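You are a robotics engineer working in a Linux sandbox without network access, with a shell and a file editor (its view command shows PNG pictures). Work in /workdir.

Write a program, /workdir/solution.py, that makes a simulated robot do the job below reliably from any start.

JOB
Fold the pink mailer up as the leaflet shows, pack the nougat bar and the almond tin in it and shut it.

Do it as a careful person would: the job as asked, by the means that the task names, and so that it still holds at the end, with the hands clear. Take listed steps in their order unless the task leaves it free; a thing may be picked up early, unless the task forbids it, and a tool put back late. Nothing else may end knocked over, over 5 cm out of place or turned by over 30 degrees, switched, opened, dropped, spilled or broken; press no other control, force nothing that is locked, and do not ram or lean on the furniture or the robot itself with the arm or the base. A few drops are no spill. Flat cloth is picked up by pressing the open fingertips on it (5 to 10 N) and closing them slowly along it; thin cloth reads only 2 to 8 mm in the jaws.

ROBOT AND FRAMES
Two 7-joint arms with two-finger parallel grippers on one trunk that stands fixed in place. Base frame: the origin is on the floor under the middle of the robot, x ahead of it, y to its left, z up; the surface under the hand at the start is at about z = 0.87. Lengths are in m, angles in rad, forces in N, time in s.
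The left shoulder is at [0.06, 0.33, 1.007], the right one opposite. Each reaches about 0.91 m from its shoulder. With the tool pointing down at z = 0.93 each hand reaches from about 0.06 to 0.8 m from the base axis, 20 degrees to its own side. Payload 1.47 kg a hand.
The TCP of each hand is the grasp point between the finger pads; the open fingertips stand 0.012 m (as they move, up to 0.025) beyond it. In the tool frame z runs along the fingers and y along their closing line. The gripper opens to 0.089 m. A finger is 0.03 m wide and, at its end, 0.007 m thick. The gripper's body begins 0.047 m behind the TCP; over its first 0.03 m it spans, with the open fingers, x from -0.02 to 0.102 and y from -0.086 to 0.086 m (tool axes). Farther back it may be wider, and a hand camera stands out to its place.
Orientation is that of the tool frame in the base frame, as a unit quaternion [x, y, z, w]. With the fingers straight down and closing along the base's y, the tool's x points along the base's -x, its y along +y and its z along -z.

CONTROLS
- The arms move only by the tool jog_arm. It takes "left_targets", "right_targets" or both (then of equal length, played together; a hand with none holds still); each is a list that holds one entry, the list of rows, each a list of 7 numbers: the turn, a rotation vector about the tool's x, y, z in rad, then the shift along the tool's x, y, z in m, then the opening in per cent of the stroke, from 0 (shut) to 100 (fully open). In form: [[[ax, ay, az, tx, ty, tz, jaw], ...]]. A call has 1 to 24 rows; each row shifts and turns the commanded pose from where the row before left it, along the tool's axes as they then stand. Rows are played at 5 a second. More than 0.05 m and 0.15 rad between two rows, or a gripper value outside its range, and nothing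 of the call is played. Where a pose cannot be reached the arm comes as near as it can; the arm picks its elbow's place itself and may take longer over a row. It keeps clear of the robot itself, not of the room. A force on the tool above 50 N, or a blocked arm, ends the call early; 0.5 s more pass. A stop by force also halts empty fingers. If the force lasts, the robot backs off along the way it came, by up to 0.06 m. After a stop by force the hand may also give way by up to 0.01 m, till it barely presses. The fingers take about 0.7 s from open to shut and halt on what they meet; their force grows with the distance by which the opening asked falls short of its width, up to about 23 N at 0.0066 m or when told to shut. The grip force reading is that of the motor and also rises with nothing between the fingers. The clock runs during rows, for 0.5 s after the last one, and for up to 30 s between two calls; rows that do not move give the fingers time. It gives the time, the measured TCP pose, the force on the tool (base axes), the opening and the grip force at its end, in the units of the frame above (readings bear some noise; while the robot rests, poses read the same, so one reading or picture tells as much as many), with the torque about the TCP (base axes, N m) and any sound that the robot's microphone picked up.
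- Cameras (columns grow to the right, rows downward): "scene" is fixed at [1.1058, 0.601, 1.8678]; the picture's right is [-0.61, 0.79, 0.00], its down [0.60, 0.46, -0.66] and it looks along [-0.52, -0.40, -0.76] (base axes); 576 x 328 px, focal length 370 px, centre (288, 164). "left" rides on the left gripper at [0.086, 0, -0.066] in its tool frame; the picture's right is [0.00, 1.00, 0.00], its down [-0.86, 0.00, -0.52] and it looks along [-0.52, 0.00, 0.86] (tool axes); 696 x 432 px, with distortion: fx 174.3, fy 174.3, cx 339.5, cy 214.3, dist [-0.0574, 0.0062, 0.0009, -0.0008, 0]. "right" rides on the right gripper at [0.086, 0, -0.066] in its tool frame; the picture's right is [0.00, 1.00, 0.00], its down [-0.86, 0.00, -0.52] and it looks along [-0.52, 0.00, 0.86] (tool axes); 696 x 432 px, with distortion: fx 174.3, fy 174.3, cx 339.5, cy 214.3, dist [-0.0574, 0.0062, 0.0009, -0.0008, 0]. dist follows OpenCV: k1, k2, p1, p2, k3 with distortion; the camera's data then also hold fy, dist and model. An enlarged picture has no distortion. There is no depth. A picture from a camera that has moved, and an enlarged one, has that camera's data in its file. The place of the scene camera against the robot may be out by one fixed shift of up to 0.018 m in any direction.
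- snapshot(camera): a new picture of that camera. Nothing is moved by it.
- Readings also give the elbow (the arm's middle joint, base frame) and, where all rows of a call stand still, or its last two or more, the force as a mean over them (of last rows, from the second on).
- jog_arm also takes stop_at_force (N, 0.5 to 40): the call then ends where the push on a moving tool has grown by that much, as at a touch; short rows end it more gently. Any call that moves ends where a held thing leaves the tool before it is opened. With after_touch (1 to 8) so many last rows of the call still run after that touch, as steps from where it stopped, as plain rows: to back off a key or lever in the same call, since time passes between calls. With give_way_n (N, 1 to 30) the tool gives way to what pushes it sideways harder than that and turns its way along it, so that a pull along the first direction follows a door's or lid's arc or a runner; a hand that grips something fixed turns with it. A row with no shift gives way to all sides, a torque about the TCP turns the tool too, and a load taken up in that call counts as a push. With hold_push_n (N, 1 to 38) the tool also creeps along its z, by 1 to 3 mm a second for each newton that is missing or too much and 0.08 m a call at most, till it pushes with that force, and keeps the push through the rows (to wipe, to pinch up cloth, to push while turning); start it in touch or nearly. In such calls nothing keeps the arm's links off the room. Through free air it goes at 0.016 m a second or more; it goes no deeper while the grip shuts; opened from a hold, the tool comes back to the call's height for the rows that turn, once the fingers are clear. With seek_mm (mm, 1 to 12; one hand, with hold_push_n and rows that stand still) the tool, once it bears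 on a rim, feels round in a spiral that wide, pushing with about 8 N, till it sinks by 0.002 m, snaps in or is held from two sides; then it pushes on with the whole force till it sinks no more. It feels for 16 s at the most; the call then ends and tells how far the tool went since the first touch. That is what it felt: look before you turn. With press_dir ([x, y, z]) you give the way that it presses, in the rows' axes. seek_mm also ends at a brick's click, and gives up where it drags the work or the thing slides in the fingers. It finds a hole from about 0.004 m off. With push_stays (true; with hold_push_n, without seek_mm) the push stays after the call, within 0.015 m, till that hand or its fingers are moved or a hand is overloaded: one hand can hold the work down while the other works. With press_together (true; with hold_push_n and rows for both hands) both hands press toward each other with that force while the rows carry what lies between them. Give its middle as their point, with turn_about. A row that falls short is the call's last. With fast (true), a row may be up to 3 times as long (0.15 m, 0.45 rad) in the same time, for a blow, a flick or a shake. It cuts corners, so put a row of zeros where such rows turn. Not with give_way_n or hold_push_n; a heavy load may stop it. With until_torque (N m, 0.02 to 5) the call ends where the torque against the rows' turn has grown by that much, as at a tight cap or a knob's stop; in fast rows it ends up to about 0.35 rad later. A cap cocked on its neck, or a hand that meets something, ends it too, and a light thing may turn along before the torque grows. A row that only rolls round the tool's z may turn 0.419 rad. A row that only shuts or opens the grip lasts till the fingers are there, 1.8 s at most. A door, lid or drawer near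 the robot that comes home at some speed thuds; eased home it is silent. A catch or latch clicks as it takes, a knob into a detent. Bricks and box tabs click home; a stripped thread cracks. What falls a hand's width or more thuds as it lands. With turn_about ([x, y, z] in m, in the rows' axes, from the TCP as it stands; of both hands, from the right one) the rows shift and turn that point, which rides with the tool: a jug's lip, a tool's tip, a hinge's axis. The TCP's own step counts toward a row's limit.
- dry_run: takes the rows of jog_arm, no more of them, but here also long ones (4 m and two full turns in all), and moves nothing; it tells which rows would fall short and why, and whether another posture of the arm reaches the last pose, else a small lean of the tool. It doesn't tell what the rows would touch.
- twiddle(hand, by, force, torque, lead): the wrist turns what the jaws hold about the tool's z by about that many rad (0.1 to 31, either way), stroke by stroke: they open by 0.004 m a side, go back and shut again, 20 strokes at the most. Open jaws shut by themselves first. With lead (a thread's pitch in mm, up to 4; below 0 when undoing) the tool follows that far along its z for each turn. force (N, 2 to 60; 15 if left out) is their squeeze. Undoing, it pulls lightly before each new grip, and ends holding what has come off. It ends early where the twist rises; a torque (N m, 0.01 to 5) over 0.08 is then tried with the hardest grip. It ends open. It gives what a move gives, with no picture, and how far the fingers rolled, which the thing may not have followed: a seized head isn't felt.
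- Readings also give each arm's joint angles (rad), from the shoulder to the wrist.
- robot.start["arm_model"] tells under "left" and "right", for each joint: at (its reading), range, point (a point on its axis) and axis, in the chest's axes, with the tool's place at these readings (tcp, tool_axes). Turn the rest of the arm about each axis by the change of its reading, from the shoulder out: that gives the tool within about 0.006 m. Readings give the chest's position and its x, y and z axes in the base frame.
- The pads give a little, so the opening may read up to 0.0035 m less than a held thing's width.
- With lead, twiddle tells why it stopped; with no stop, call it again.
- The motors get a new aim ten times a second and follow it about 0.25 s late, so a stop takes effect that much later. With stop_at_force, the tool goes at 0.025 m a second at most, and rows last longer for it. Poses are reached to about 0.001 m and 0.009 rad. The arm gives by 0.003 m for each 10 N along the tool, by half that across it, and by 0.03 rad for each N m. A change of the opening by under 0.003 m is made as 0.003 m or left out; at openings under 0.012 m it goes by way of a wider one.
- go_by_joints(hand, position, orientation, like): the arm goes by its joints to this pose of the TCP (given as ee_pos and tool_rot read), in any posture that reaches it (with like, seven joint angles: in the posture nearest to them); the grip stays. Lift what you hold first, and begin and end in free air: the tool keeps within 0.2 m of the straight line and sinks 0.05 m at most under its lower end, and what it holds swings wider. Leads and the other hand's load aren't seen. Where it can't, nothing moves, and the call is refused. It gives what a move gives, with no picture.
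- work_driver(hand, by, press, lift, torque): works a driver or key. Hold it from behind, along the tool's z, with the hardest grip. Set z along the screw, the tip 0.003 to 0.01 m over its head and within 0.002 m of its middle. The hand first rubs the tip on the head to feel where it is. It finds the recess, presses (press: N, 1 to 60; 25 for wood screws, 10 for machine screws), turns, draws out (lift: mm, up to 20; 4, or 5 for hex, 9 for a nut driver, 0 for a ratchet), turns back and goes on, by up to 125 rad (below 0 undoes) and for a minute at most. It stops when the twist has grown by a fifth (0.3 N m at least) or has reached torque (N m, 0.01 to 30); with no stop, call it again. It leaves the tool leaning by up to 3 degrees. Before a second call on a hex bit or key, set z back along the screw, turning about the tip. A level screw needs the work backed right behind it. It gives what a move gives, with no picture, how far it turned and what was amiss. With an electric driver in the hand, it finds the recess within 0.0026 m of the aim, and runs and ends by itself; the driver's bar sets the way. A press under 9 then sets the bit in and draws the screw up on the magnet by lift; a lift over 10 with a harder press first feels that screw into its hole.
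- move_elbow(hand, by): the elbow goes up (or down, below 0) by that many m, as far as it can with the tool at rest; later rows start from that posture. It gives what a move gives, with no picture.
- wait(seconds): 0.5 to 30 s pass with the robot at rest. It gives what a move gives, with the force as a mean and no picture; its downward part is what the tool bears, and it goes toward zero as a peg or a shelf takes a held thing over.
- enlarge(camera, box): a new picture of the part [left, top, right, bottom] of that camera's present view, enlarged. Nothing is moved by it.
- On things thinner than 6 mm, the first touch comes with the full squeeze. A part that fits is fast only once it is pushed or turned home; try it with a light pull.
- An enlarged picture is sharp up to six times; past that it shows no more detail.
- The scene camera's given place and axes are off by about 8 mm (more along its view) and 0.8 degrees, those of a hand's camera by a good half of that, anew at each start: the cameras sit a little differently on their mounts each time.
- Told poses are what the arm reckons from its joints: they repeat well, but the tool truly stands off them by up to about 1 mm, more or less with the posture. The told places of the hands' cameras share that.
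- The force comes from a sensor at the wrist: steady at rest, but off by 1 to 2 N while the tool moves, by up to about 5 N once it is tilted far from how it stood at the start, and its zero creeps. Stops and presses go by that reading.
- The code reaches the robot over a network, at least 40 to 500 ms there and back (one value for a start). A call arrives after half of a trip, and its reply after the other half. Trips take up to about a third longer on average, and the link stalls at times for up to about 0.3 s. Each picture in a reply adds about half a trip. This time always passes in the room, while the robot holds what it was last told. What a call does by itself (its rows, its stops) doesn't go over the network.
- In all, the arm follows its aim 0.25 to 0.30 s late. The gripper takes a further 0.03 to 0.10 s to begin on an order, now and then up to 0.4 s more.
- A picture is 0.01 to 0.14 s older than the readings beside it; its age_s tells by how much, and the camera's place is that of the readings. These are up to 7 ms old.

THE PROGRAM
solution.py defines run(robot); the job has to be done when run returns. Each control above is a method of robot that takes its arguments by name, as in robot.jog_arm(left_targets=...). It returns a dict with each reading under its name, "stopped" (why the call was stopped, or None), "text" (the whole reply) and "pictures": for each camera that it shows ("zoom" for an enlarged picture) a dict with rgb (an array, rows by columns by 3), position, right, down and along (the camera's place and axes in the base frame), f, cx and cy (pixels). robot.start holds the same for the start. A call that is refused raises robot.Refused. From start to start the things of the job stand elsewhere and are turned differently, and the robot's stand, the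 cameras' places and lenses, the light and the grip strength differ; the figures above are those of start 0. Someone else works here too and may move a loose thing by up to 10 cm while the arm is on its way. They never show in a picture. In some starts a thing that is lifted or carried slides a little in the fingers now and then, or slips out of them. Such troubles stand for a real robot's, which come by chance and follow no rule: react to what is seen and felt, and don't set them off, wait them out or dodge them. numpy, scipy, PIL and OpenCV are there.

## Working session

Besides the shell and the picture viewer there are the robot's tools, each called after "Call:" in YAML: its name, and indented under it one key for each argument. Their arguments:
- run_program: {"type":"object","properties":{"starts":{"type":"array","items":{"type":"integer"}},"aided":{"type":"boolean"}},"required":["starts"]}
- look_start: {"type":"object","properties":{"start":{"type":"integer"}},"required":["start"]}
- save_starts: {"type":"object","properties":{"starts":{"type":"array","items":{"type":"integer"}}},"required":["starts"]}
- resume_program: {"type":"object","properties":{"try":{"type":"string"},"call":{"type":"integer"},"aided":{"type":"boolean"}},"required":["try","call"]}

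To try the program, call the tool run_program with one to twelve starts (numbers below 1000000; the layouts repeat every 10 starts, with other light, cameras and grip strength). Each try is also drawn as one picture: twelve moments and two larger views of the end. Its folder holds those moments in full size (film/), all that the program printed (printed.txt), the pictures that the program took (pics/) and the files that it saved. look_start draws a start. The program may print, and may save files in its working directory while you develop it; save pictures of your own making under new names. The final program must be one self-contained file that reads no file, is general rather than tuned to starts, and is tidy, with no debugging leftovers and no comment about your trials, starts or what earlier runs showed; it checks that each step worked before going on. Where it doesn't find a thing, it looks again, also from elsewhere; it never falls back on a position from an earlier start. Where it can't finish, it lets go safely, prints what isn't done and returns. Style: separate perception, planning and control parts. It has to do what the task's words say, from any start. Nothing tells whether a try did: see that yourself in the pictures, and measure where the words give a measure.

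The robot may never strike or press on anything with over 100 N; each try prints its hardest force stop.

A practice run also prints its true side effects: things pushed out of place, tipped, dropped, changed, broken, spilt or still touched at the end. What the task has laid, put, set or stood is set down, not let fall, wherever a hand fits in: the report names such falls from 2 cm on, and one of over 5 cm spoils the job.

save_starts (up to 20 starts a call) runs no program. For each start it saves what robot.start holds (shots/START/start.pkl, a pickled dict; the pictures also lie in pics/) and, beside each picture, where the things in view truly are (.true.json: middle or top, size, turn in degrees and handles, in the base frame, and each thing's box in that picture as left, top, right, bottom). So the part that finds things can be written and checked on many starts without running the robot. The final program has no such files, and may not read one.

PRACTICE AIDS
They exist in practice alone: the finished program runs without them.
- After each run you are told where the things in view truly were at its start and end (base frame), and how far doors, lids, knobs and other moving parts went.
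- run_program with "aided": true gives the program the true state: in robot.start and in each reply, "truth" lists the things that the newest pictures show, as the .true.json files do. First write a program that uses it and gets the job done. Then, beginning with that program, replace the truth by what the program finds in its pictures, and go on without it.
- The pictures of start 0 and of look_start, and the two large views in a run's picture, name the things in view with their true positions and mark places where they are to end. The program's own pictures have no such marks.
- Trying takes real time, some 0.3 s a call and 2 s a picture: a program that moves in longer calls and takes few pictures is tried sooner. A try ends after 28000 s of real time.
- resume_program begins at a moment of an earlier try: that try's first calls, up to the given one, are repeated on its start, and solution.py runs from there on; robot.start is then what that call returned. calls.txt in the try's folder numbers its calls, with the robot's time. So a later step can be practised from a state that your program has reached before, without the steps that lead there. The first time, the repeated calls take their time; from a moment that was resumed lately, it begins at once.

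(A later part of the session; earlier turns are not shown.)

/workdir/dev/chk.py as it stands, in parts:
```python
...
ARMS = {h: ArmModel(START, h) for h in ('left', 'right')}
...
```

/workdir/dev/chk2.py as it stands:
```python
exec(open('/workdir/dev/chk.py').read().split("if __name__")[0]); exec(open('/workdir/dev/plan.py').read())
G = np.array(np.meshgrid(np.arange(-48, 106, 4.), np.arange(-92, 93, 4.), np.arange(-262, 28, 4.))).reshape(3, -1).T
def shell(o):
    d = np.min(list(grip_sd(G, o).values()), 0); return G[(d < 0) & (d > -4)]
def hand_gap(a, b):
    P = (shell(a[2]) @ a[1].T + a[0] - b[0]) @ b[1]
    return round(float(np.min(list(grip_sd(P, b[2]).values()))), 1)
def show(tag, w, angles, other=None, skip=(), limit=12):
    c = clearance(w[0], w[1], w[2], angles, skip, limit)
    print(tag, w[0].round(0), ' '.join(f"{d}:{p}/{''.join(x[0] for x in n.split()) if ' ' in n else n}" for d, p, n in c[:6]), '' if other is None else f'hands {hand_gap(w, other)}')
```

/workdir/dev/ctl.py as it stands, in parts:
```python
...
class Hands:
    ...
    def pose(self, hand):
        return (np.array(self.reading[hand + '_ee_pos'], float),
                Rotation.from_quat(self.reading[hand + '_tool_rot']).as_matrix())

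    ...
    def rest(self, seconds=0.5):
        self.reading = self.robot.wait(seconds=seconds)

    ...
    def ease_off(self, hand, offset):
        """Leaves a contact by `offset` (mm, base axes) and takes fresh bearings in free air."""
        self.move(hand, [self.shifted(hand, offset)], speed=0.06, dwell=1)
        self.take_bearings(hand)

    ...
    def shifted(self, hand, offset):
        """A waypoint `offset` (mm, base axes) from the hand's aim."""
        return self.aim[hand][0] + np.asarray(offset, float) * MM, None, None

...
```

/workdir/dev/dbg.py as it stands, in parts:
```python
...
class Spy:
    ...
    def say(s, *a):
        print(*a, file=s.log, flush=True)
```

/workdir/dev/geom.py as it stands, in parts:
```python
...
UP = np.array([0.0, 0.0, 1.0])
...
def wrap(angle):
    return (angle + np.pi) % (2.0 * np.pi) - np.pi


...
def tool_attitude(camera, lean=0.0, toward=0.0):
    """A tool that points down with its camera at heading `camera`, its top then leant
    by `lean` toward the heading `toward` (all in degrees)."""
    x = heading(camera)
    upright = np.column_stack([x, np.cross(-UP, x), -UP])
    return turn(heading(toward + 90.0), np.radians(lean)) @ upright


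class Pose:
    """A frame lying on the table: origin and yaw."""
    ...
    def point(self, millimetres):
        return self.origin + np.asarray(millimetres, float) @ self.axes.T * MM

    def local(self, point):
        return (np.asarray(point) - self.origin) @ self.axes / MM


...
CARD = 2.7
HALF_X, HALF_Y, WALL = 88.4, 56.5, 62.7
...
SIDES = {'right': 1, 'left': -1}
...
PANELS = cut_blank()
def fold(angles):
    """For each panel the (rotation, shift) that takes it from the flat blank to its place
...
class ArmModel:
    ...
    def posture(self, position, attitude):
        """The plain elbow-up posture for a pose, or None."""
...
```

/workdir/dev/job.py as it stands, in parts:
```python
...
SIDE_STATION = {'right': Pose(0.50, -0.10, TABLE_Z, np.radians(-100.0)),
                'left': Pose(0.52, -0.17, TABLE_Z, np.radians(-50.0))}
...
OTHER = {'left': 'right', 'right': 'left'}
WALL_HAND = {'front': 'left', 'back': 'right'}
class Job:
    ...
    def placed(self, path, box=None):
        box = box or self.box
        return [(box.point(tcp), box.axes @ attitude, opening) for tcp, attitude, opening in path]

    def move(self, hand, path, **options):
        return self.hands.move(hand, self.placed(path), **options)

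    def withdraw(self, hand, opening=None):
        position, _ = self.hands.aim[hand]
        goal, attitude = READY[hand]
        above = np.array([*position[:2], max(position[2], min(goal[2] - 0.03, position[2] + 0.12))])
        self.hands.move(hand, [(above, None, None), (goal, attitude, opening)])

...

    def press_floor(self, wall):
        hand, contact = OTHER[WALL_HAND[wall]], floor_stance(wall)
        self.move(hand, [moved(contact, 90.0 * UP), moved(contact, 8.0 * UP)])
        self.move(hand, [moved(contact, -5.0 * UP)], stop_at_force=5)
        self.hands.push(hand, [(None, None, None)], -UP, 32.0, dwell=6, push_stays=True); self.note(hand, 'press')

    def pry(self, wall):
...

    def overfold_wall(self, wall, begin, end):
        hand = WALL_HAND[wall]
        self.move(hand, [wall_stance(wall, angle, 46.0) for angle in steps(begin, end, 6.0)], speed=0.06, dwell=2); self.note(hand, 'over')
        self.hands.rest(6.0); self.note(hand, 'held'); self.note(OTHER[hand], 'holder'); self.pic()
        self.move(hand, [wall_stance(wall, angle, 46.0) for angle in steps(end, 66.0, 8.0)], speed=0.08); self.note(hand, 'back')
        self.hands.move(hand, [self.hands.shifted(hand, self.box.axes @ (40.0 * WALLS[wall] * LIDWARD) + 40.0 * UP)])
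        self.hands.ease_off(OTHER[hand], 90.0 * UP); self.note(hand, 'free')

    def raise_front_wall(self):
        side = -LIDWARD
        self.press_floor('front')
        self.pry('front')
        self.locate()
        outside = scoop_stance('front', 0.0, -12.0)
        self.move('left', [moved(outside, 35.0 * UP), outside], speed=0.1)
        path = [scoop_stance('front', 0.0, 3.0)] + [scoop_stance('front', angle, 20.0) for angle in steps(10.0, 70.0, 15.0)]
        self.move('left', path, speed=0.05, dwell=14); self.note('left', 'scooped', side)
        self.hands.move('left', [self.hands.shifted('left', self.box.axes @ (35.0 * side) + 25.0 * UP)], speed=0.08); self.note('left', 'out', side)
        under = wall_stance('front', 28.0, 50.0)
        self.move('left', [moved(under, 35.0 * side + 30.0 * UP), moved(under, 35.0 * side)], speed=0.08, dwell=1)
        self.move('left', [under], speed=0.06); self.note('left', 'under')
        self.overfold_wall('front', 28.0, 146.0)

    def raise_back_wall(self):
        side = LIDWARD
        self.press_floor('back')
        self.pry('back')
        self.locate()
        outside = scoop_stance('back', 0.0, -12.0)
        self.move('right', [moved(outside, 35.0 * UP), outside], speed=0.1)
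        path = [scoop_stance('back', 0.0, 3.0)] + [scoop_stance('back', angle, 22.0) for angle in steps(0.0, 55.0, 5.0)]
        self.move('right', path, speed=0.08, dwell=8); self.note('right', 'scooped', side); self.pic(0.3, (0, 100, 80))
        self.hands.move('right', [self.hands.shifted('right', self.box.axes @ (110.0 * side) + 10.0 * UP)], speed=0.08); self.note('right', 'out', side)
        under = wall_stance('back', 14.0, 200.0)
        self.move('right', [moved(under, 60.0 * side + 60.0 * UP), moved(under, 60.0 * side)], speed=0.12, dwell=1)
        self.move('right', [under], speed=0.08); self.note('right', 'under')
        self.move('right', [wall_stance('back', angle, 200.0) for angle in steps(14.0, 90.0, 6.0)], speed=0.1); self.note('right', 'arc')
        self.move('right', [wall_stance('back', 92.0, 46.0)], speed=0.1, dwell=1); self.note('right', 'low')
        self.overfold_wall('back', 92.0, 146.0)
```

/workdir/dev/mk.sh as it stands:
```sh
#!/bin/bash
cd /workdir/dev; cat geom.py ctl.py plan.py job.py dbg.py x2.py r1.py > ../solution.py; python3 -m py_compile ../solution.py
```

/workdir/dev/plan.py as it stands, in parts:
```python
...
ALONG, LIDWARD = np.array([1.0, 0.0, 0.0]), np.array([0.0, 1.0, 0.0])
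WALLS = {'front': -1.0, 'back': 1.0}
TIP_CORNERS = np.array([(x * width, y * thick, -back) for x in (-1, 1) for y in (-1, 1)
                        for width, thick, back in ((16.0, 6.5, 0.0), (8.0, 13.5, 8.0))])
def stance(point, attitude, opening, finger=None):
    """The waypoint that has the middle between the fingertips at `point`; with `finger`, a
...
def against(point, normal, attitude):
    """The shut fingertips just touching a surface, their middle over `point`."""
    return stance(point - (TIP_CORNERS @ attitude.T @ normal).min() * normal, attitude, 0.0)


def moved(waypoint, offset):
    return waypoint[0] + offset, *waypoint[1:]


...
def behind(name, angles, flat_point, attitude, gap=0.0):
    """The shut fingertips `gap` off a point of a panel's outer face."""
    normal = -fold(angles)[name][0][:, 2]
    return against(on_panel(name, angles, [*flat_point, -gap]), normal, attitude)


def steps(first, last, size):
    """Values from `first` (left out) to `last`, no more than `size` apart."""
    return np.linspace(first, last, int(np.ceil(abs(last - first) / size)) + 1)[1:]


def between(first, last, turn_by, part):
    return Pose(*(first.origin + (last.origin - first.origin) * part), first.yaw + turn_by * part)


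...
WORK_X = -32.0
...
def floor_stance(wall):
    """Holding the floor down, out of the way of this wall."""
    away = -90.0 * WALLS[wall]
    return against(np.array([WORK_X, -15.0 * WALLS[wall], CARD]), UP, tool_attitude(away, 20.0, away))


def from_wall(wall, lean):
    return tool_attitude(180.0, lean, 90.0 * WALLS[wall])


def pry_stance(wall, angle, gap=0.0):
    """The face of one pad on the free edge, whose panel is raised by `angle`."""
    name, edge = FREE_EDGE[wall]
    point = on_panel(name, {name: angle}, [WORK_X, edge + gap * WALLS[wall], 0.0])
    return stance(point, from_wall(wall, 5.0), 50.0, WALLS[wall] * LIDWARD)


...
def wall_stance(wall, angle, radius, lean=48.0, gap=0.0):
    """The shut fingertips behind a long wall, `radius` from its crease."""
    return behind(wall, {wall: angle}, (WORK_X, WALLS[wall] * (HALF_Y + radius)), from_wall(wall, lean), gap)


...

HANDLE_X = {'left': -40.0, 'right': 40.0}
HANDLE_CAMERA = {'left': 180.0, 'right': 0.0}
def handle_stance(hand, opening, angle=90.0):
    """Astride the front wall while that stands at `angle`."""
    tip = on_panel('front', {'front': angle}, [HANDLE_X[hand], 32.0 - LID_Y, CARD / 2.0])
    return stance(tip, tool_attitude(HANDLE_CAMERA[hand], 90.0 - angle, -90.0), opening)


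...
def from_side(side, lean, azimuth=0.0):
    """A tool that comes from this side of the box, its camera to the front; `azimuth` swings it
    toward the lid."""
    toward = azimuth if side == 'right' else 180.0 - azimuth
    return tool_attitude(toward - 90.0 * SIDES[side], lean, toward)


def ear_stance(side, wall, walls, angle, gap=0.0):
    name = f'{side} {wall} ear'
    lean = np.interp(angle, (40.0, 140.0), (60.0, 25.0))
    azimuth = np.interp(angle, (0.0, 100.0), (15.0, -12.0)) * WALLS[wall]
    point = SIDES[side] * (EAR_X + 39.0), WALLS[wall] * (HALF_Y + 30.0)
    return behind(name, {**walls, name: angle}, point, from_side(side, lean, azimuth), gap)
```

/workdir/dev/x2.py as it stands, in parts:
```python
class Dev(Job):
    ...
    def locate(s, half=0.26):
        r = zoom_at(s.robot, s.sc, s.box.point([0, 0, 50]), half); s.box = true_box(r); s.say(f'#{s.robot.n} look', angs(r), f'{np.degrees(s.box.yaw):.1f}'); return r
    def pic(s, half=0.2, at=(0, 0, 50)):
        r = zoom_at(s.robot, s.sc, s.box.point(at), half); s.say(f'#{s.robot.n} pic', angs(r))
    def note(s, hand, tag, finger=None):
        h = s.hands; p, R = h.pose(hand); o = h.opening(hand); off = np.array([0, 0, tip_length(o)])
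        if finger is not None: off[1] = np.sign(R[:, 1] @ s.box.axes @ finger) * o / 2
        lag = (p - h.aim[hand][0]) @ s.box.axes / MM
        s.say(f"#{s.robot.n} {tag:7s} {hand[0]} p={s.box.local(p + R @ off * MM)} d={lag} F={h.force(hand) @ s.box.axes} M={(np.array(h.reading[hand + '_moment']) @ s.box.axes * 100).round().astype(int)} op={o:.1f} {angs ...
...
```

Call:
run_program:
  starts: [5]
  aided: true

```text
start 5: the program ran to its end; ended at 169 s after 72 calls; force stops 0; side effects: none; picture: runs/018_start5/film.png
truly, at the start (base frame, m): pink mailer middle [0.554, 0.05, 0.871], turned 154.0 degrees; nougat bar middle [0.573, -0.273, 0.879], turned -9.0 degrees; pink mailer inside top [0.552, 0.047, 0.873], turned 154.0 degrees; almond tin middle [0.632, 0.357, 0.88], turned 90.0 degrees; mailer leaflet middle [0.422, 0.569, 1.003], turned 81.0 degrees; pink mailer right lid wing middle [0.387, -0.063, 0.871], turned to 0.0 degrees (shut 90.0, open 0.0); pink mailer lid middle [0.478, -0.107, 0.871], turned to 0.0 degrees (shut 90.0, open 0.0); pink mailer tuck flap middle [0.442, -0.181, 0.871], turned to 0.0 degrees (shut 90.0, open 0.0); pink mailer right back ear middle [0.417, 0.02, 0.871], turned to 0.0 degrees (shut 90.0, open 0.0); pink mailer back wall middle [0.515, -0.029, 0.871], turned to -0.0 degrees (shut 90.0, open 0.0); pink mailer left lid wing middle [0.568, -0.151, 0.871], turned to 0.0 degrees (shut 90.0, open 0.0); pink mailer right outer wall middle [0.446, 0.103, 0.871], turned to 0.0 degrees (shut 90.0, open 0.0); pink mailer right wall top middle [0.415, 0.118, 0.871], turned to -0.0 degrees (shut 90.0, open 0.0); pink mailer right inner wall middle [0.384, 0.133, 0.871], turned to -0.0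 degrees (shut 90.0, open 0.0); pink mailer left back ear middle [0.615, -0.076, 0.871], turned to 0.0 degrees (shut 90.0, open 0.0); pink mailer right front ear middle [0.493, 0.176, 0.871], turned to 0.0 degrees (shut 90.0, open 0.0)
truly, at the end (base frame, m): pink mailer middle [0.508, -0.128, 0.872], turned -180.0 degrees; nougat bar middle [0.64, -0.539, 0.879], turned -20.0 degrees; pink mailer inside top [0.508, -0.132, 0.873], turned -180.0 degrees; almond tin middle [0.632, 0.357, 0.88], turned 90.0 degrees; pink mailer tuck flap middle [0.509, -0.385, 0.872], turned to 0.5 degrees (shut 90.0, open 0.0); pink mailer right lid wing middle [0.409, -0.303, 0.872], turned to 0.3 degrees (shut 90.0, open 0.0); pink mailer lid middle [0.509, -0.303, 0.872], turned to -0.0 degrees (shut 90.0, open 0.0); pink mailer right front ear middle [0.398, -0.067, 0.901], turned to -0.9 degrees (shut 90.0, open 0.0); pink mailer right back ear middle [0.398, -0.215, 0.872], turned to 0.2 degrees (shut 90.0, open 0.0); pink mailer front wall middle [0.508, -0.067, 0.902], turned to 81.2 degrees (shut 90.0, open 0.0); pink mailer left lid wing middle [0.609, -0.302, 0.872], turned to 0.2 degrees (shut 90.0, open 0.0); pink mailer back wall middle [0.508, -0.216, 0.872], turned to 0.0 degrees (shut 90.0, open 0.0); pink mailer right inner wall middle [0.319, -0.129, 0.872], turned to 0.1 degrees (shut 90.0, open 0.0); pink mailer right wall top middle [0.353, -0.129, 0.872], turned to 0.2 degrees (shut 90.0, open 0.0); pink mailer right outer wall middle [0.388, -0.129, 0.872], turned to 0.0 degrees (shut 90.0, open 0.0); pink mailer left back ear middle [0.618, -0.214, 0.872], turned to 0.0 degrees (shut 90.0, open 0.0)
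truly, parts that move: pink mailer right lid wing turns from 90 (shut) to 0 (open) degrees: 0 at the start, 0 to 0.3 on the way, 0.3 at the end; pink mailer lid turns from 90 (shut) to 0 (open) degrees: 0 at the start, 0 to 8.9 on the way, -0 at the end; pink mailer tuck flap turns from 90 (shut) to 0 (open) degrees: 0 at the start, 0 to 12.1 on the way, 0.5 at the end; pink mailer right back ear turns from 90 (shut) to 0 (open) degrees: 0 at the start, 0 to 0.2 on the way, 0.2 at the end; pink mailer back wall turns from 90 (shut) to 0 (open) degrees: -0 at the start, -0 to -0 on the way, 0 at the end; pink mailer left lid wing turns from 90 (shut) to 0 (open) degrees: 0 at the start, 0 to 0.2 on the way, 0.2 at the end; pink mailer right outer wall turns from 90 (shut) to 0 (open) degrees: 0 at the start, 0 to 0 on the way, 0 at the end; pink mailer right wall top turns from 90 (shut) to 0 (open) degrees: -0 at the start, -0 to 0.2 on the way, 0.2 at the end
```

```bash
cd /workdir; d=$(ls -d runs/*|tail -1); cat $d/log.txt | cut -c1-190; ls $d/pics/*zoom.png
```

```text
#3 bar     r p=[-159.4  281.5    4. ] d=[-0.5 -0.4  0.1] F=[ 0.1 -0.3  0.3] M=[-5  5  1] op=34.4  box=[0.554, 0.05, 0.871],154,0
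#7 up      r p=[-336.3  491.7  126.7] d=[-0.1 -0.8 -0.8] F=[-0.1  0.  -0.6] M=[ 0 -1  0] op=55.2  box=[0.554, 0.05, 0.871],154,0
#10 look  box=[0.554, 0.05, 0.871],154,0 154.0
#12 on      l p=[ 99.5 -90.6   2.9] d=[-0.7 -0.2  3.7] F=[ 3.  -0.1  6.7] M=[ 6 -7  0] op=0.0  box=[0.554, 0.05, 0.871],154,0
#12 on      r p=[-100.7   89.5    2.8] d=[-0.3 -0.8  3.6] F=[1.5 2.3 6.3] M=[ 7 -8  1] op=0.0  box=[0.554, 0.05, 0.871],154,0
#13 slid    l p=[ 96.4 175.1   2.7] d=[-2.1 -0.6  3.5] F=[-1.3 -3.4  7.7] M=[-9  0 -2] op=0.0  box=[0.509, -0.1, 0.871],171,0
#13 slid    r p=[-169.5  213.7    2.9] d=[-0.6  0.6  3.7] F=[2.3 3.3 9. ] M=[12 -5  4] op=0.0  box=[0.509, -0.1, 0.871],171,0
thought [ 500. -140.  870.] -172.0
#15 look  box=[0.508, -0.1, 0.872],171,0 171.2
#17 on      l p=[ 99.1 -90.5   2.7] d=[-1.2 -0.1  3.5] F=[ 2.8 -1.9  6.9] M=[-4 -5  0] op=0.0  box=[0.508, -0.1, 0.871],171,0
#17 on      r p=[-101.2   89.6    3. ] d=[-0.7 -0.8  3.8] F=[1.4 0.6 5.8] M=[ 4 -7  1] op=0.0  box=[0.508, -0.1, 0.871],171,0
#18 slid    l p=[121.7 -17.6   2.8] d=[-2.5 -0.5  3.6] F=[-1.7 -3.   7.5] M=[-3  4  2] op=0.0  box=[0.505, -0.126, 0.871],-180,0
#18 slid    r p=[-120.7   98.9    3. ] d=[-0.7  0.8  3.8] F=[2.1 3.  7.7] M=[ 7 -7  3] op=0.0  box=[0.505, -0.126, 0.871],-180,0
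thought [ 500. -140.  870.] -172.00000000000003
#20 look  box=[0.505, -0.126, 0.872],-180,0 -179.5
#23 press   r p=[-34.4  14.7   7.5] d=[0. 0. 0.] F=[ 9.2  2.4 24.8] M=[ 30 -33  -7] op=0.0  box=[0.506, -0.126, 0.871],-180,0
#26 edge    l p=[ -35.7 -116.4    0.4] d=[0. 0. 0.] F=[  2.1 -10.3   3.2] M=[-31  -1  -8] op=52.8  box=[0.509, -0.128, 0.871],-180,0
#27 lifted  l p=[ -35.8 -100.8   41.4] d=[0. 0. 0.] F=[  1.3 -12.    4.8] M=[-38  -8  -6] op=52.8 front=41 box=[0.509, -0.128, 0.871],-180,0
#28 let     l p=[ -33.2 -116.1   37.9] d=[0. 0. 0.] F=[ 0.3 -0.4  0. ] M=[7 5 0] op=50.4 front=16 box=[0.509, -0.128, 0.871],-180,0
#29 look front=16 box=[0.509, -0.128, 0.871],-180,0 -179.8
#32 scooped l p=[-32.4 -74.2  40.2] d=[-0.5 -1.  -0.6] F=[-0.3 -5.4 -1. ] M=[ 5 -8 -4] op=45.2 front=66 box=[0.509, -0.128, 0.871],-180,0
#33 out     l p=[ -31.9 -107.2   65.9] d=[0.1 0.4 0. ] F=[-0.7 -1.3  0.4] M=[13 -8 -7] op=44.4 front=35 box=[0.509, -0.128, 0.871],-180,0
#35 under   l p=[ -31.6 -108.    10. ] d=[ 0.3  0.3 -0.3] F=[-0.7 -1.6  0.5] M=[12 -7 -9] op=0.0 front=35 box=[0.509, -0.128, 0.871],-180,0
#36 over    l p=[-33.  -22.2  33.8] d=[-1.  -2.2  4.3] F=[ 2.2 -8.8  4.9] M=[  4 -15 -14] op=0.0 front=138 LFE=-6 RFE=-6 box=[0.509, -0.128, 0.871],-180,0
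#37 held    l p=[-33.2 -21.9  33.6] d=[-1.2 -1.9  4.1] F=[ 1.7 -8.2  4.4] M=[  8 -12 -10] op=0.0 front=139 LFE=-8 RFE=-8 box=[0.509, -0.128, 0.871],-180,0
#37 holder  r p=[-33.7  14.    7.5] d=[-3.1  1.6  0. ] F=[ 7.6  4.4 31.7] M=[ 35 -20  -5] op=0.0 front=139 LFE=-8 RFE=-8 box=[0.509, -0.128, 0.871],-180,0
#38 pic front=139 LFE=-8 RFE=-8 box=[0.509, -0.128, 0.871],-180,0
#39 back    l p=[-31.7 -84.8  38.8] d=[ 0.2 -0.1 -0.3] F=[-0.9 -1.7  0.5] M=[ 14  -9 -11] op=0.0 front=81 LFE=-1 RFE=-1 box=[0.51, -0.128, 0.871],-180,0
#41 free    l p=[ -32.6 -124.4   78.6] d=[-0.7  0.3 -0.5] F=[-0.6 -1.8  0.5] M=[14 -7 -8] op=0.0 front=81 LFE=-1 RFE=-1 box=[0.507, -0.128, 0.872],-180,0
#44 look front=81 RFE=-1 box=[0.507, -0.128, 0.872],-180,0 -179.7
#47 press   l p=[-34.5 -13.4   7.4] d=[0. 0. 0.] F=[ 6.5 -7.4 23.3] M=[-33 -20   4] op=0.0 front=81 LFE=-1 RFE=-1 box=[0.508, -0.129, 0.871],-180,0
#50 edge    r p=[-29.9 286.8   1.2] d=[0. 0. 0.] F=[-0.9 11.9  0. ] M=[32  3 12] op=52.0 front=81 LFE=-1 RFE=-1 box=[0.509, -0.129, 0.871],-180,0
#51 lifted  r p=[-29.6 281.1  37.9] d=[0. 0. 0.] F=[ 0.5 14.3  2.2] M=[38 -4  2] op=52.0 front=81 LFE=-1 lid=9 RFE=-1 tuck=12 box=[0.509, -0.129, 0.871],-180,0
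#52 let     r p=[-31.1 295.5  35.2] d=[0. 0. 0.] F=[ 0.1 -0.4  0. ] M=[6 1 0] op=49.6 front=81 LFE=-1 RFE=-1 tuck=1 box=[0.509, -0.129, 0.871],-180,0
#53 look front=81 LFE=-1 RFE=-1 tuck=1 box=[0.509, -0.129, 0.871],-180,0 -179.9
#56 scooped r p=[-32.4 176.1 171.5] d=[-0.4 -0.8  0.1] F=[-0.  -0.  -0.3] M=[-3 -1  1] op=43.6 front=81 LFE=-1 RFE=-1 box=[0.509, -0.129, 0.871],-180,0
#57 pic front=81 LFE=-1 RFE=-1 box=[0.509, -0.129, 0.871],-180,0
#58 out     r p=[-32.  286.1 181.5] d=[ 0.  -0.8  0.1] F=[ 0.2 -0.3 -0.2] M=[ 2  2 -1] op=43.6 front=81 LFE=-1 RFE=-1 box=[0.509, -0.129, 0.871],-180,0
#60 under   r p=[-32.3 254.   33.5] d=[-0.3 -0.7  0.3] F=[-0.1  0.1 -0.2] M=[-3 -1  2] op=0.0 front=81 LFE=-1 RFE=-1 box=[0.509, -0.129, 0.871],-180,0
#62 arc     r p=[-32.8  60.8 201.1] d=[-0.7 -1.4 -0.2] F=[-0.1 -0.1 -0.4] M=[-4 -1  1] op=0.0 front=81 LFE=-1 RFE=-1 box=[0.509, -0.13, 0.871],-180,0
#63 low     r p=[-32.4  59.4  47.6] d=[-0.3 -1.   0. ] F=[-0.1  0.  -0.2] M=[-1 -1  1] op=0.0 front=81 LFE=-1 RFE=-1 box=[0.509, -0.13, 0.871],-180,0
#64 over    r p=[-33.2  19.1  30.2] d=[-1.1 -0.9  0.6] F=[ 0.1 -0.1 -0.2] M=[ 1  2 -2] op=0.0 front=81 LFE=-1 RFE=-1 box=[0.509, -0.13, 0.871],-180,0
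#65 held    r p=[-33.2  19.2  30.3] d=[-1.1 -0.8  0.7] F=[ 0.1 -0.1 -0.1] M=[ 1  2 -2] op=0.0 front=81 LFE=-1 RFE=-1 box=[0.509, -0.13, 0.871],-180,0
#65 holder  l p=[-33.8 -14.1   7.6] d=[-1.2  0.8  0.1] F=[ 6.7 -7.4 31.1] M=[-24 -15   3] op=0.0 front=81 LFE=-1 RFE=-1 box=[0.509, -0.13, 0.871],-180,0
#66 pic front=81 LFE=-1 RFE=-1 box=[0.509, -0.13, 0.871],-180,0
#67 back    r p=[-32.2  83.7  39.1] d=[-0.2 -1.  -0.1] F=[-0.  -0.2  0. ] M=[1 0 1] op=0.0 front=81 LFE=-1 RFE=-1 box=[0.509, -0.13, 0.871],-180,0
#69 free    r p=[-33.3 123.9  79. ] d=[-1.3 -0.8 -0.1] F=[ 0.2 -0.1 -0.2] M=[ 0  2 -2] op=0.0 front=81 LFE=-1 RFE=-1 box=[0.508, -0.128, 0.872],-180,0
#72 look front=81 RFE=-1 box=[0.508, -0.128, 0.872],-180,0 -179.8
runs/018_start5/pics/013_zoom.png
runs/018_start5/pics/020_zoom.png
runs/018_start5/pics/026_zoom.png
runs/018_start5/pics/038_zoom.png
runs/018_start5/pics/051_zoom.png
runs/018_start5/pics/059_zoom.png
runs/018_start5/pics/071_zoom.png
runs/018_start5/pics/076_zoom.png
runs/018_start5/pics/088_zoom.png
runs/018_start5/pics/095_zoom.png
```

```bash
cd /workdir/dev; python3 - <<'E'
s=open('plan.py').read()
s=s.replace('''def from_wall(wall, lean):''','''def lid_stance():
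    """Holding the flat lid down while the tuck flap is pried up."""
    return against(np.array([WORK_X, 160.0, CARD]), UP, tool_attitude(-120.0, 25.0, -65.0))


def from_wall(wall, lean):''')
open('plan.py','w').write(s)
s=open('job.py').read()
s=s.replace('''    def press_floor(self, wall):
        hand, contact = OTHER[WALL_HAND[wall]], floor_stance(wall)
''','''    def hold_down(self, hand, contact):
''')
s=s.replace("self.press_floor('front')","self.hold_down('right', floor_stance('front'))")
s=s.replace("""        self.press_floor('back')
        self.pry('back')
""","""        self.hold_down('left', lid_stance())
        self.pry('back')
        self.hands.ease_off('left', 90.0 * UP)
        self.hold_down('left', floor_stance('back'))
""")
open('job.py','w').write(s)
E
cat > t1.py <<'E'
exec(open('/workdir/dev/chk2.py').read())
H=lid_stance(); A={'front':86}
show('hold',H,A,skip=[('pad','lid')])
for a in (0,38): show('pry',pry_stance('back',a),{**A,'tuck':a},H)
for st in (Pose(0.5,-0.14,0.87,np.radians(-172)),Pose(0.52,-0.16,0.87,np.radians(180)),Pose(0.52,-0.16,0.87,np.radians(-164))):
    print(ARMS['left'].posture(st.point(H[0]),st.axes@H[1]))
E
python3 t1.py
cat > r1.py <<'E'
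START_NO = 5
def run(robot):
    e = Dev(robot); h = e.hands; h.jaw.update(left=0, right=0); e.locate()
    e.raise_back_wall(); e.withdraw('right'); e.withdraw('left'); e.locate()
E
./mk.sh; sed -n 40,48p ../runs/018_start5/calls.txt | cut -c1-100
```

```text
hold [-28. 151.  31.] 2.8:pad/table 6.9:fing/lid 9.5:fing/table 
pry [-32. 264.  25.] -1.2:pad/tuck -0.4:pad/table 2.7:pad/lid 6.9:fing/table 7.7:fing/tuck 10.4:fing/lid hands 24.5
pry [-32. 253.  61.] -0.4:pad/tuck 8.5:fing/tuck hands 17.8
[0.88 0.92 0.03 1.02 0.04 0.77 2.05]
[0.87 1.08 0.06 0.73 0.07 0.91 1.91]
None
40 89.4 s jog_arm
41 92.7 s jog_arm
42 95.4 s jog_arm
43 99.4 s jog_arm
44 99.5 s enlarge
45 103.7 s jog_arm
46 105.0 s jog_arm
47 107.0 s jog_arm
48 109.4 s jog_arm
```

Call:
resume_program:
  try: "018_start5"
  call: 44
  aided: true

```text
start 5: the program ran to its end; ended at 176 s after 33 calls; force stops 0; side effects: none; picture: runs/019_start5/film.png
truly, at the start (base frame, m): pink mailer middle [0.554, 0.05, 0.871], turned 154.0 degrees; nougat bar middle [0.573, -0.273, 0.879], turned -9.0 degrees; pink mailer inside top [0.552, 0.047, 0.873], turned 154.0 degrees; almond tin middle [0.632, 0.357, 0.88], turned 90.0 degrees; mailer leaflet middle [0.422, 0.569, 1.003], turned 81.0 degrees; pink mailer right lid wing middle [0.387, -0.063, 0.871], turned to 0.0 degrees (shut 90.0, open 0.0); pink mailer lid middle [0.478, -0.107, 0.871], turned to 0.0 degrees (shut 90.0, open 0.0); pink mailer tuck flap middle [0.442, -0.181, 0.871], turned to 0.0 degrees (shut 90.0, open 0.0); pink mailer right back ear middle [0.417, 0.02, 0.871], turned to 0.0 degrees (shut 90.0, open 0.0); pink mailer back wall middle [0.515, -0.029, 0.871], turned to -0.0 degrees (shut 90.0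, open 0.0); pink mailer left lid wing middle [0.568, -0.151, 0.871], turned to 0.0 degrees (shut 90.0, open 0.0); pink mailer right outer wall middle [0.446, 0.103, 0.871], turned to 0.0 degrees (shut 90.0, open 0.0); pink mailer right wall top middle [0.415, 0.118, 0.871], turned to -0.0 degrees (shut 90.0, open 0.0); pink mailer right inner wall middle [0.384, 0.133, 0.871], turned to -0.0 degrees (shut 90.0, open 0.0); pink mailer left back ear middle [0.615, -0.076, 0.871], turned to 0.0 degrees (shut 90.0, open 0.0); pink mailer right front ear middle [0.493, 0.176, 0.871], turned to 0.0 degrees (shut 90.0, open 0.0)
truly, at the end (base frame, m): pink mailer middle [0.51, -0.123, 0.871], turned -178.0 degrees; nougat bar middle [0.64, -0.539, 0.879], turned -20.0 degrees; pink mailer inside top [0.51, -0.127, 0.873], turned -178.0 degrees; almond tin middle [0.632, 0.357, 0.88], turned 90.0 degrees; pink mailer tuck flap middle [0.516, -0.26, 1.053], turned to 16.9 degrees (shut 90.0, open 0.0); pink mailer right lid wing middle [0.414, -0.229, 0.98], turned to 0.3 degrees (shut 90.0, open 0.0); pink mailer lid middle [0.514, -0.225, 0.979], turned to -15.8 degrees (shut 90.0, open 0.0); pink mailer right front ear middle [0.397, -0.066, 0.901], turned to -0.9 degrees (shut 90.0, open 0.0); pink mailer left lid wing middle [0.614, -0.221, 0.979], turned to 0.2 degrees (shut 90.0, open 0.0); pink mailer right back ear middle [0.403, -0.193, 0.9], turned to -1.3 degrees (shut 90.0, open 0.0); pink mailer front wall middle [0.507, -0.062, 0.902], turned to 81.1 degrees (shut 90.0, open 0.0); pink mailer back wall middle [0.512, -0.188, 0.902], turned to 74.5 degrees (shut 90.0, open 0.0); pink mailer right wall top middle [0.355, -0.13, 0.872], turned to 0.2 degrees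 (shut 90.0, open 0.0); pink mailer right inner wall middle [0.321, -0.131, 0.872], turned to 0.1 degrees (shut 90.0, open 0.0); pink mailer right outer wall middle [0.39, -0.128, 0.872], turned to 0.0 degrees (shut 90.0, open 0.0); pink mailer left back ear middle [0.622, -0.183, 0.9], turned to -1.3 degrees (shut 90.0, open 0.0)
truly, parts that move: pink mailer right lid wing turns from 90 (shut) to 0 (open) degrees: 0 at the start, 0 to 0.3 on the way, 0.3 at the end; pink mailer lid turns from 90 (shut) to 0 (open) degrees: 0 at the start, -37 to 12.8 on the way, -15.8 at the end; pink mailer tuck flap turns from 90 (shut) to 0 (open) degrees: 0 at the start, 0 to 45.6 on the way, 16.9 at the end; pink mailer right back ear turns from 90 (shut) to 0 (open) degrees: 0 at the start, -2.5 to 0.2 on the way, -1.3 at the end; pink mailer back wall turns from 90 (shut) to 0 (open) degrees: -0 at the start, -0 to 135.7 on the way, 74.5 at the end; pink mailer left lid wing turns from 90 (shut) to 0 (open) degrees: 0 at the start, 0 to 0.2 on the way, 0.2 at the end; pink mailer right outer wall turns from 90 (shut) to 0 (open) degrees: 0 at the start, 0 to 0 on the way, 0 at the end; pink mailer right wall top turns from 90 (shut) to 0 (open) degrees: -0 at the start, -0 to 0.2 on the way, 0.2 at the end
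```

```bash
cd /workdir; d=$(ls -d runs/*|tail -1); cat $d/log.txt | cut -c1-190; ls $d/pics/*zoom.png
```

```text
#1 look front=81 RFE=-1 box=[0.507, -0.128, 0.872],-180,0 -179.7
#4 press   l p=[-32.2 162.8   6.7] d=[0. 0. 0.] F=[ 5.  -7.5 21.6] M=[-21   9   3] op=0.0 front=81 box=[0.509, -0.13, 0.872],-179,0
#7 edge    r p=[-34.3 288.1   1.6] d=[0. 0. 0.] F=[-1.  12.2 -0.1] M=[28  2 22] op=52.0 front=81 box=[0.509, -0.131, 0.872],-179,0
#8 lifted  r p=[-34.1 270.7  41.4] d=[0. 0. 0.] F=[ 2.1 11.3  6.1] M=[ 44 -12   1] op=52.0 front=81 tuck=46 box=[0.509, -0.131, 0.872],-179,0
#9 let     r p=[-34.4 284.1  35.6] d=[0. 0. 0.] F=[-0.  -0.2 -0.2] M=[ 3 -1  0] op=49.6 front=81 tuck=19 box=[0.509, -0.131, 0.872],-179,0
#13 press   l p=[-34.4 -13.5   7.6] d=[0. 0. 0.] F=[ 6.1 -7.9 23.1] M=[-30 -22   3] op=0.0 front=81 LFE=-1 RFE=-1 tuck=19 box=[0.51, -0.13, 0.871],-180,0
#14 look front=81 LFE=-1 RFE=-1 tuck=19 box=[0.51, -0.13, 0.871],-180,0 -179.7
#17 scooped r p=[-32.1 178.1 171.4] d=[-0.1  1.1 -0. ] F=[ 0.5  1.2 -0.2] M=[ 3  0 -1] op=43.6 back=41 front=81 LFE=-1 lid=13 RFE=-1 tuck=26 box=[0.51, -0.131, 0.871],-180,0
#18 pic back=41 front=81 LFE=-1 lid=13 RFE=-1 tuck=26 box=[0.51, -0.131, 0.871],-180,0
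#19 out     r p=[-31.9 287.  181.7] d=[ 0.1 -0.   0.3] F=[-0.  -0.2 -0.4] M=[-2  0  0] op=43.6 back=11 front=81 LFE=-1 RFE=-1 tuck=20 box=[0.51, -0.131, 0.871],-180,0
#21 under   r p=[-31.6 255.3  33.6] d=[0.5 0.6 0.4] F=[-0.1  0.3 -0.4] M=[-6 -1  1] op=0.0 back=14 front=81 LFE=-1 lid=-1 RFE=-1 tuck=20 box=[0.51, -0.131, 0.871],-180,0
#23 arc     r p=[-31.6  62.9 201.3] d=[ 0.4  0.7 -0. ] F=[-0.1  0.8  0.4] M=[-3  2 -1] op=0.0 back=78 front=81 LFE=-1 lid=10 RFE=-1 tuck=23 box=[0.51, -0.131, 0.871],-180,0
#24 low     r p=[-31.9  62.2  47.8] d=[0.1 1.8 0.3] F=[-0.1  2.7  1.3] M=[-2  1 -1] op=0.0 back=89 front=81 LFE=-1 RFE=-1 tuck=20 box=[0.51, -0.131, 0.871],-180,0
#25 over    r p=[-32.2  25.6  34.6] d=[-0.1  5.6  5. ] F=[ 5.7  8.6 10.4] M=[-7 -9  7] op=0.0 back=135 front=81 LBE=-1 LFE=-1 lid=-36 RBE=-1 RFE=-1 tuck=17 box=[0.51, -0.131, 0.871],-180,0
#26 held    r p=[-32.4  25.1  34.2] d=[-0.3  5.1  4.6] F=[5.  8.  9.9] M=[-5 -8  4] op=0.0 back=136 front=81 LBE=-2 LFE=-1 lid=-37 RBE=-2 RFE=-1 tuck=17 box=[0.51, -0.131, 0.871],-180,0
#26 holder  l p=[-32.4 -15.5   7.5] d=[-0.9  0.5 -0.2] F=[ 6.2 -8.5 30.5] M=[ -4 -19   2] op=0.0 back=136 front=81 LBE=-2 LFE=-1 lid=-37 RBE=-2 RFE=-1 tuck=17 box=[0.51, -0.131, 0.871],-180,
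#27 pic back=136 front=81 LBE=-2 LFE=-1 lid=-37 RBE=-2 RFE=-1 tuck=17 box=[0.51, -0.131, 0.871],-180,0
#28 back    r p=[-32.2  85.7  39.7] d=[-0.2  1.   0.6] F=[ 0.4 -0.1 -0.1] M=[ 1  3 -4] op=0.0 back=80 front=81 LBE=-1 LFE=-1 lid=-18 RBE=-1 RFE=-1 tuck=17 box=[0.51, -0.131, 0.871],-180,0
#30 free    r p=[-32.2 125.4  79.1] d=[-0.3  0.7  0. ] F=[ 0.2 -0.  -0.1] M=[-2  2 -3] op=0.0 back=74 front=81 LBE=-1 LFE=-1 lid=-17 RBE=-1 RFE=-1 tuck=17 box=[0.508, -0.13, 0.871],-180,0
#33 look back=74 front=81 LBE=-1 lid=-16 RBE=-1 RFE=-1 tuck=17 box=[0.51, -0.123, 0.871],-178,0 -177.5
runs/019_start5/pics/060_zoom.png
runs/019_start5/pics/061_zoom.png
runs/019_start5/pics/078_zoom.png
runs/019_start5/pics/083_zoom.png
runs/019_start5/pics/095_zoom.png
runs/019_start5/pics/102_zoom.png
```

View /workdir/runs/019_start5/pics/095_zoom.png

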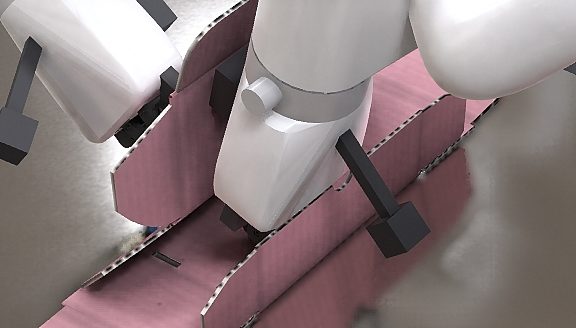

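View /workdir/runs/019_start5/pics/102_zoom.png

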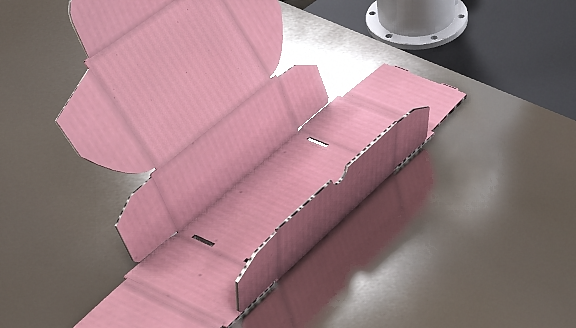

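```bash
cd /workdir/dev; python3 - <<'E'
s=open('plan.py').read()
s=s.replace('''def steps(first, last, size):''','''def pushed_to(name, angles, tcp, attitude):
    """The angle to which shut fingertips at this pose have pushed a panel from behind."""
    panel = PANELS[name]
    rot, shift = fold(angles)[panel.parent]
    corners = (stance(np.zeros(3), attitude, 0.0)[0] * -1.0 + tcp + TIP_CORNERS @ attitude.T - shift) @ rot - panel.pivot
    out, up = corners @ panel.out, corners[:, 2]
    return np.degrees(np.max(np.arctan2(up, out) + np.arcsin(CARD / 2.0 / np.hypot(out, up))))


def steps(first, last, size):''')
s=s.replace("HANDLE_X = {'left': -40.0, 'right': 40.0}","HANDLE_X = {'left': -52.0, 'right': 52.0}")
s+='''

def chain_stance(side, angle):
    """The shut fingertips under the whole side piece, which is raised by `angle`."""
    name = side + ' outer'
    return behind(name, {name: angle}, (SIDES[side] * (HALF_X + 112.0), -32.0), from_side(side, np.interp(angle, (30, 90), (55, 40))))


def roll_stance(side, x, z, lean, opening):
    """Astride the side wall, with the tip of the inner pad at (x, z)."""
    return stance([SIDES[side] * x, 0.0, z], from_side(side, lean), opening, -SIDES[side] * ALONG)


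ROLL_OVER = ((98.0, 108.0, 35.0, 20.0), (84.0, 107.0, 30.0, 35.0), (70.0, 101.0, 26.0, 48.0), (58.0, 91.0, 22.0, 56.0),
             (50.0, 79.0, 18.0, 56.0), (46.0, 67.0, 15.0, 54.0))
ROLL_IN = ((46.0, 56.0, 12.0, 48.0), (50.0, 44.0, 8.0, 42.0), (58.0, 33.0, 4.0, 33.0), (68.0, 26.0, 0.0, 22.0), (76.0, 24.0, 0.0, 14.0))
'''
open('plan.py','w').write(s)
s=open('job.py').read()
a=s.index('    def overfold_wall'); b=s.index('    def raise_front_wall')
s=s[:a]+'''    def local_pose(self, hand):
        position, attitude = self.hands.pose(hand)
        return self.box.local(position), self.box.axes.T @ attitude

    def overfold_wall(self, wall, begin, end):
        hand, aim = WALL_HAND[wall], end
        self.move(hand, [wall_stance(wall, angle, 46.0) for angle in steps(begin, end, 6.0)], speed=0.06, dwell=4); self.note(hand, 'over')
        for _ in range(3):
            missing = end - pushed_to(wall, {}, *self.local_pose(hand)); self.say('   missing', missing)
            if missing < 1.0:
                break
            aim = min(aim + 1.3 * missing, end + 22.0)
            self.move(hand, [wall_stance(wall, aim, 46.0)], speed=0.02, dwell=4); self.note(hand, 'more')
        self.hands.rest(6.0); self.note(hand, 'held'); self.note(OTHER[hand], 'holder'); self.pic()
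        self.move(hand, [wall_stance(wall, angle, 46.0) for angle in steps(aim, 66.0, 8.0)], speed=0.08); self.note(hand, 'back')
        self.hands.move(hand, [self.hands.shifted(hand, self.box.axes @ (40.0 * WALLS[wall] * LIDWARD) + 40.0 * UP)])
        self.hands.ease_off(OTHER[hand], 90.0 * UP); self.note(hand, 'free')

'''+s[b:]
s=s.replace("self.overfold_wall('front', 28.0, 146.0)","self.overfold_wall('front', 28.0, 147.0)").replace("self.overfold_wall('back', 92.0, 146.0)","self.overfold_wall('back', 92.0, 152.0)")
s+='''
    def take_handle(self, hand):
        astride = handle_stance(hand, 30.0)
        self.move(hand, [moved(astride, 70.0 * UP)])
        self.move(hand, [astride], speed=0.08)
        self.move(hand, [handle_stance(hand, opening) for opening in (22.0, 14.0, 8.0, 0.0)], dwell=2); self.note(hand, 'handle')

    def drop_handle(self, hand):
        self.move(hand, [handle_stance(hand, 24.0)], dwell=2)
        self.move(hand, [moved(handle_stance(hand, 24.0), 80.0 * UP)], speed=0.12); self.note(hand, 'left it')

    def carry(self, hand, goal):
        held = handle_stance(hand, 0.0)
        turn_by = wrap(goal.yaw - self.box.yaw)
        path = [self.placed([moved(held, 3.0 * UP)], between(self.box, goal, turn_by, part))[0] for part in np.linspace(0.0, 1.0, 5)]
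        self.box = goal
        self.hands.move(hand, path + self.placed([held]), speed=0.12, spin=0.6, dwell=1); self.note(hand, 'carried')

    def fold_ears(self, side):
        walls = {'front': 90.0, 'back': 86.0}
        for wall in ('back', 'front'):
            start = ear_stance(side, wall, walls, 0.0, 14.0)
            outside = moved(start, 40.0 * SIDES[side] * ALONG)
            self.move(side, [moved(outside, 70.0 * UP), outside, start], speed=0.15)
            self.move(side, [ear_stance(side, wall, walls, angle) for angle in steps(-10.0, 162.0, 10.0)], speed=0.06, dwell=2); self.note(side, 'ear')
            self.hands.rest(6.0)
            self.move(side, [ear_stance(side, wall, walls, angle) for angle in steps(162.0, 75.0, 10.0)], speed=0.08); self.note(side, 'off')
            self.hands.move(side, [self.hands.shifted(side, self.box.axes @ [60.0 * SIDES[side], 0.0, 60.0])])

    def roll_side(self, side):
        holder, held = OTHER[side], handle_stance(OTHER[side], 0.0)
        self.move(holder, [moved(held, 58.0 * UP)], speed=0.08)
        under = chain_stance(side, 11.0)
        outside = moved(under, 45.0 * SIDES[side] * ALONG)
        self.move(side, [moved(outside, 90.0 * UP), outside], dwell=1)
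        self.move(side, [under], speed=0.06); self.note(side, 'under'); self.pic(0.25)
        self.move(holder, [moved(held, -3.0 * UP)], speed=0.05, dwell=2); self.note(holder, 'down')
        for a, b in ((11, 50), (50, 90)):
            self.move(side, [chain_stance(side, angle) for angle in steps(a, b, 8.0)], speed=0.08); self.note(side, 'raised')
        self.pic()
        for entry in ROLL_OVER + ROLL_IN:
            self.move(side, [roll_stance(side, *entry)], speed=0.04, dwell=2); self.note(side, 'roll', -SIDES[side] * ALONG)
        self.pic()
        self.move(side, [stance([SIDES[side] * 84.85, 0.0, 24.0], from_side(side, 0.0), 0.0)], dwell=5); self.note(side, 'squeeze')
        self.move(side, [stance([SIDES[side] * 84.85, 0.0, 24.0], from_side(side, 0.0), 30.0)], dwell=5); self.note(side, 'opened')
        self.pic()
'''
open('job.py','w').write(s)
E
cat > t1.py <<'E'
exec(open('/workdir/dev/chk2.py').read())
print([round(pushed_to('back',{},*wall_stance('back',a,46)[:2]),1) for a in (30,90,150)], pushed_to('right front ear',{'front':90},*ear_stance('right','front',{'front':90},160)[:2]))
H=handle_stance('left',2.7); A={'front':90,'back':86,'lid':-25,**{f'{s} {w} ear':93 for s in SIDES for w in WALLS}}
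for a in (11,30,60,90): show(f'chain{a}',chain_stance('right',a),{**A,'right outer':max(a,18)},H)
for e,(t,i) in zip(ROLL_OVER+ROLL_IN,((0,0),(15,0),(35,0),(55,0),(75,0),(90,0),(90,15),(90,38),(90,57),(90,75),(90,88))):
    show(str(e),roll_stance('right',*e),{**A,'right outer':90,'right top':t,'right inner':i},H,limit=6)
E
python3 t1.py
cat > r1.py <<'E'
START_NO = 5
def run(robot):
    e = Dev(robot); h = e.hands; h.jaw.update(left=0, right=0); e.locate()
    e.raise_front_wall(); e.withdraw('left'); e.withdraw('right'); e.locate()
    e.raise_back_wall(); e.withdraw('right'); e.withdraw('left'); e.locate()
    e.take_handle('left'); e.carry('left', SIDE_STATION['right']); e.fold_ears('right'); e.withdraw('right'); e.locate()
E
./mk.sh
```

```text
[np.float64(30.0), np.float64(90.0), np.float64(150.0)] 160.0
chain11 [222. -32.  20.] -1.8:link/table -0.4:fing/table 1.1:pad/table 5.2:body/table 8.0:fing/ri hands 235.8
chain30 [213. -32.  58.] -1.0:fing/ri 6.0:pad/ri hands 216.1
chain60 [173. -32. 109.] 0.0:fing/ri 4.3:pad/ri hands 163.8
chain90 [111. -32. 132.] 0.0:fing/ri 0.7:pad/ri hands 99.9
(98.0, 108.0, 35.0, 20.0) [121.  -0. 123.] 1.8:fing/ri 3.2:pad/ri hands 108.5
(84.0, 107.0, 30.0, 35.0) [111.   0. 120.] 1.1:pad/ri 1.6:fing/ri hands 93.2
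(70.0, 101.0, 26.0, 48.0) [102.   0. 111.] 1.6:pad/ri 5.3:fing/ri hands 77.0
(58.0, 91.0, 22.0, 56.0) [ 92.   0. 101.] 1.8:pad/ri hands 59.9
(50.0, 79.0, 18.0, 56.0) [83.  0. 91.] 3.1:pad/ri hands 45.8
(46.0, 67.0, 15.0, 54.0) [78.  0. 81.] 1.6:pad/ri hands 36.6
(46.0, 56.0, 12.0, 48.0) [74.  0. 74.] -0.1:pad/ri 3.2:pad/ro hands 35.9
(50.0, 44.0, 8.0, 42.0) [74.  0. 65.] 1.9:pad/ro 2.2:pad/ri 5.4:pad/rt hands 36.8
(58.0, 33.0, 4.0, 33.0) [76.  0. 56.] 1.2:pad/ri 1.2:pad/ro 3.5:pad/rt hands 38.6
(68.0, 26.0, 0.0, 22.0) [79.  0. 51.] 0.2:pad/ro 0.2:pad/rt 1.9:pad/ri 5.8:pad/rfe 5.9:pad/rbe hands 39.2
(76.0, 24.0, 0.0, 14.0) [83.  0. 49.] 0.2:pad/ro 0.3:pad/rt 2.6:pad/ri 4.9:pad/rbe 4.9:pad/rfe hands 43.1
```

```bash
cd /workdir/dev; sed -i 's/chain_stance(side, 11.0)/chain_stance(side, 14.5)/; s/((11, 50), (50, 90))/((14.5, 50), (50, 90))/' job.py; ./mk.sh
```

```text
(no output)
```

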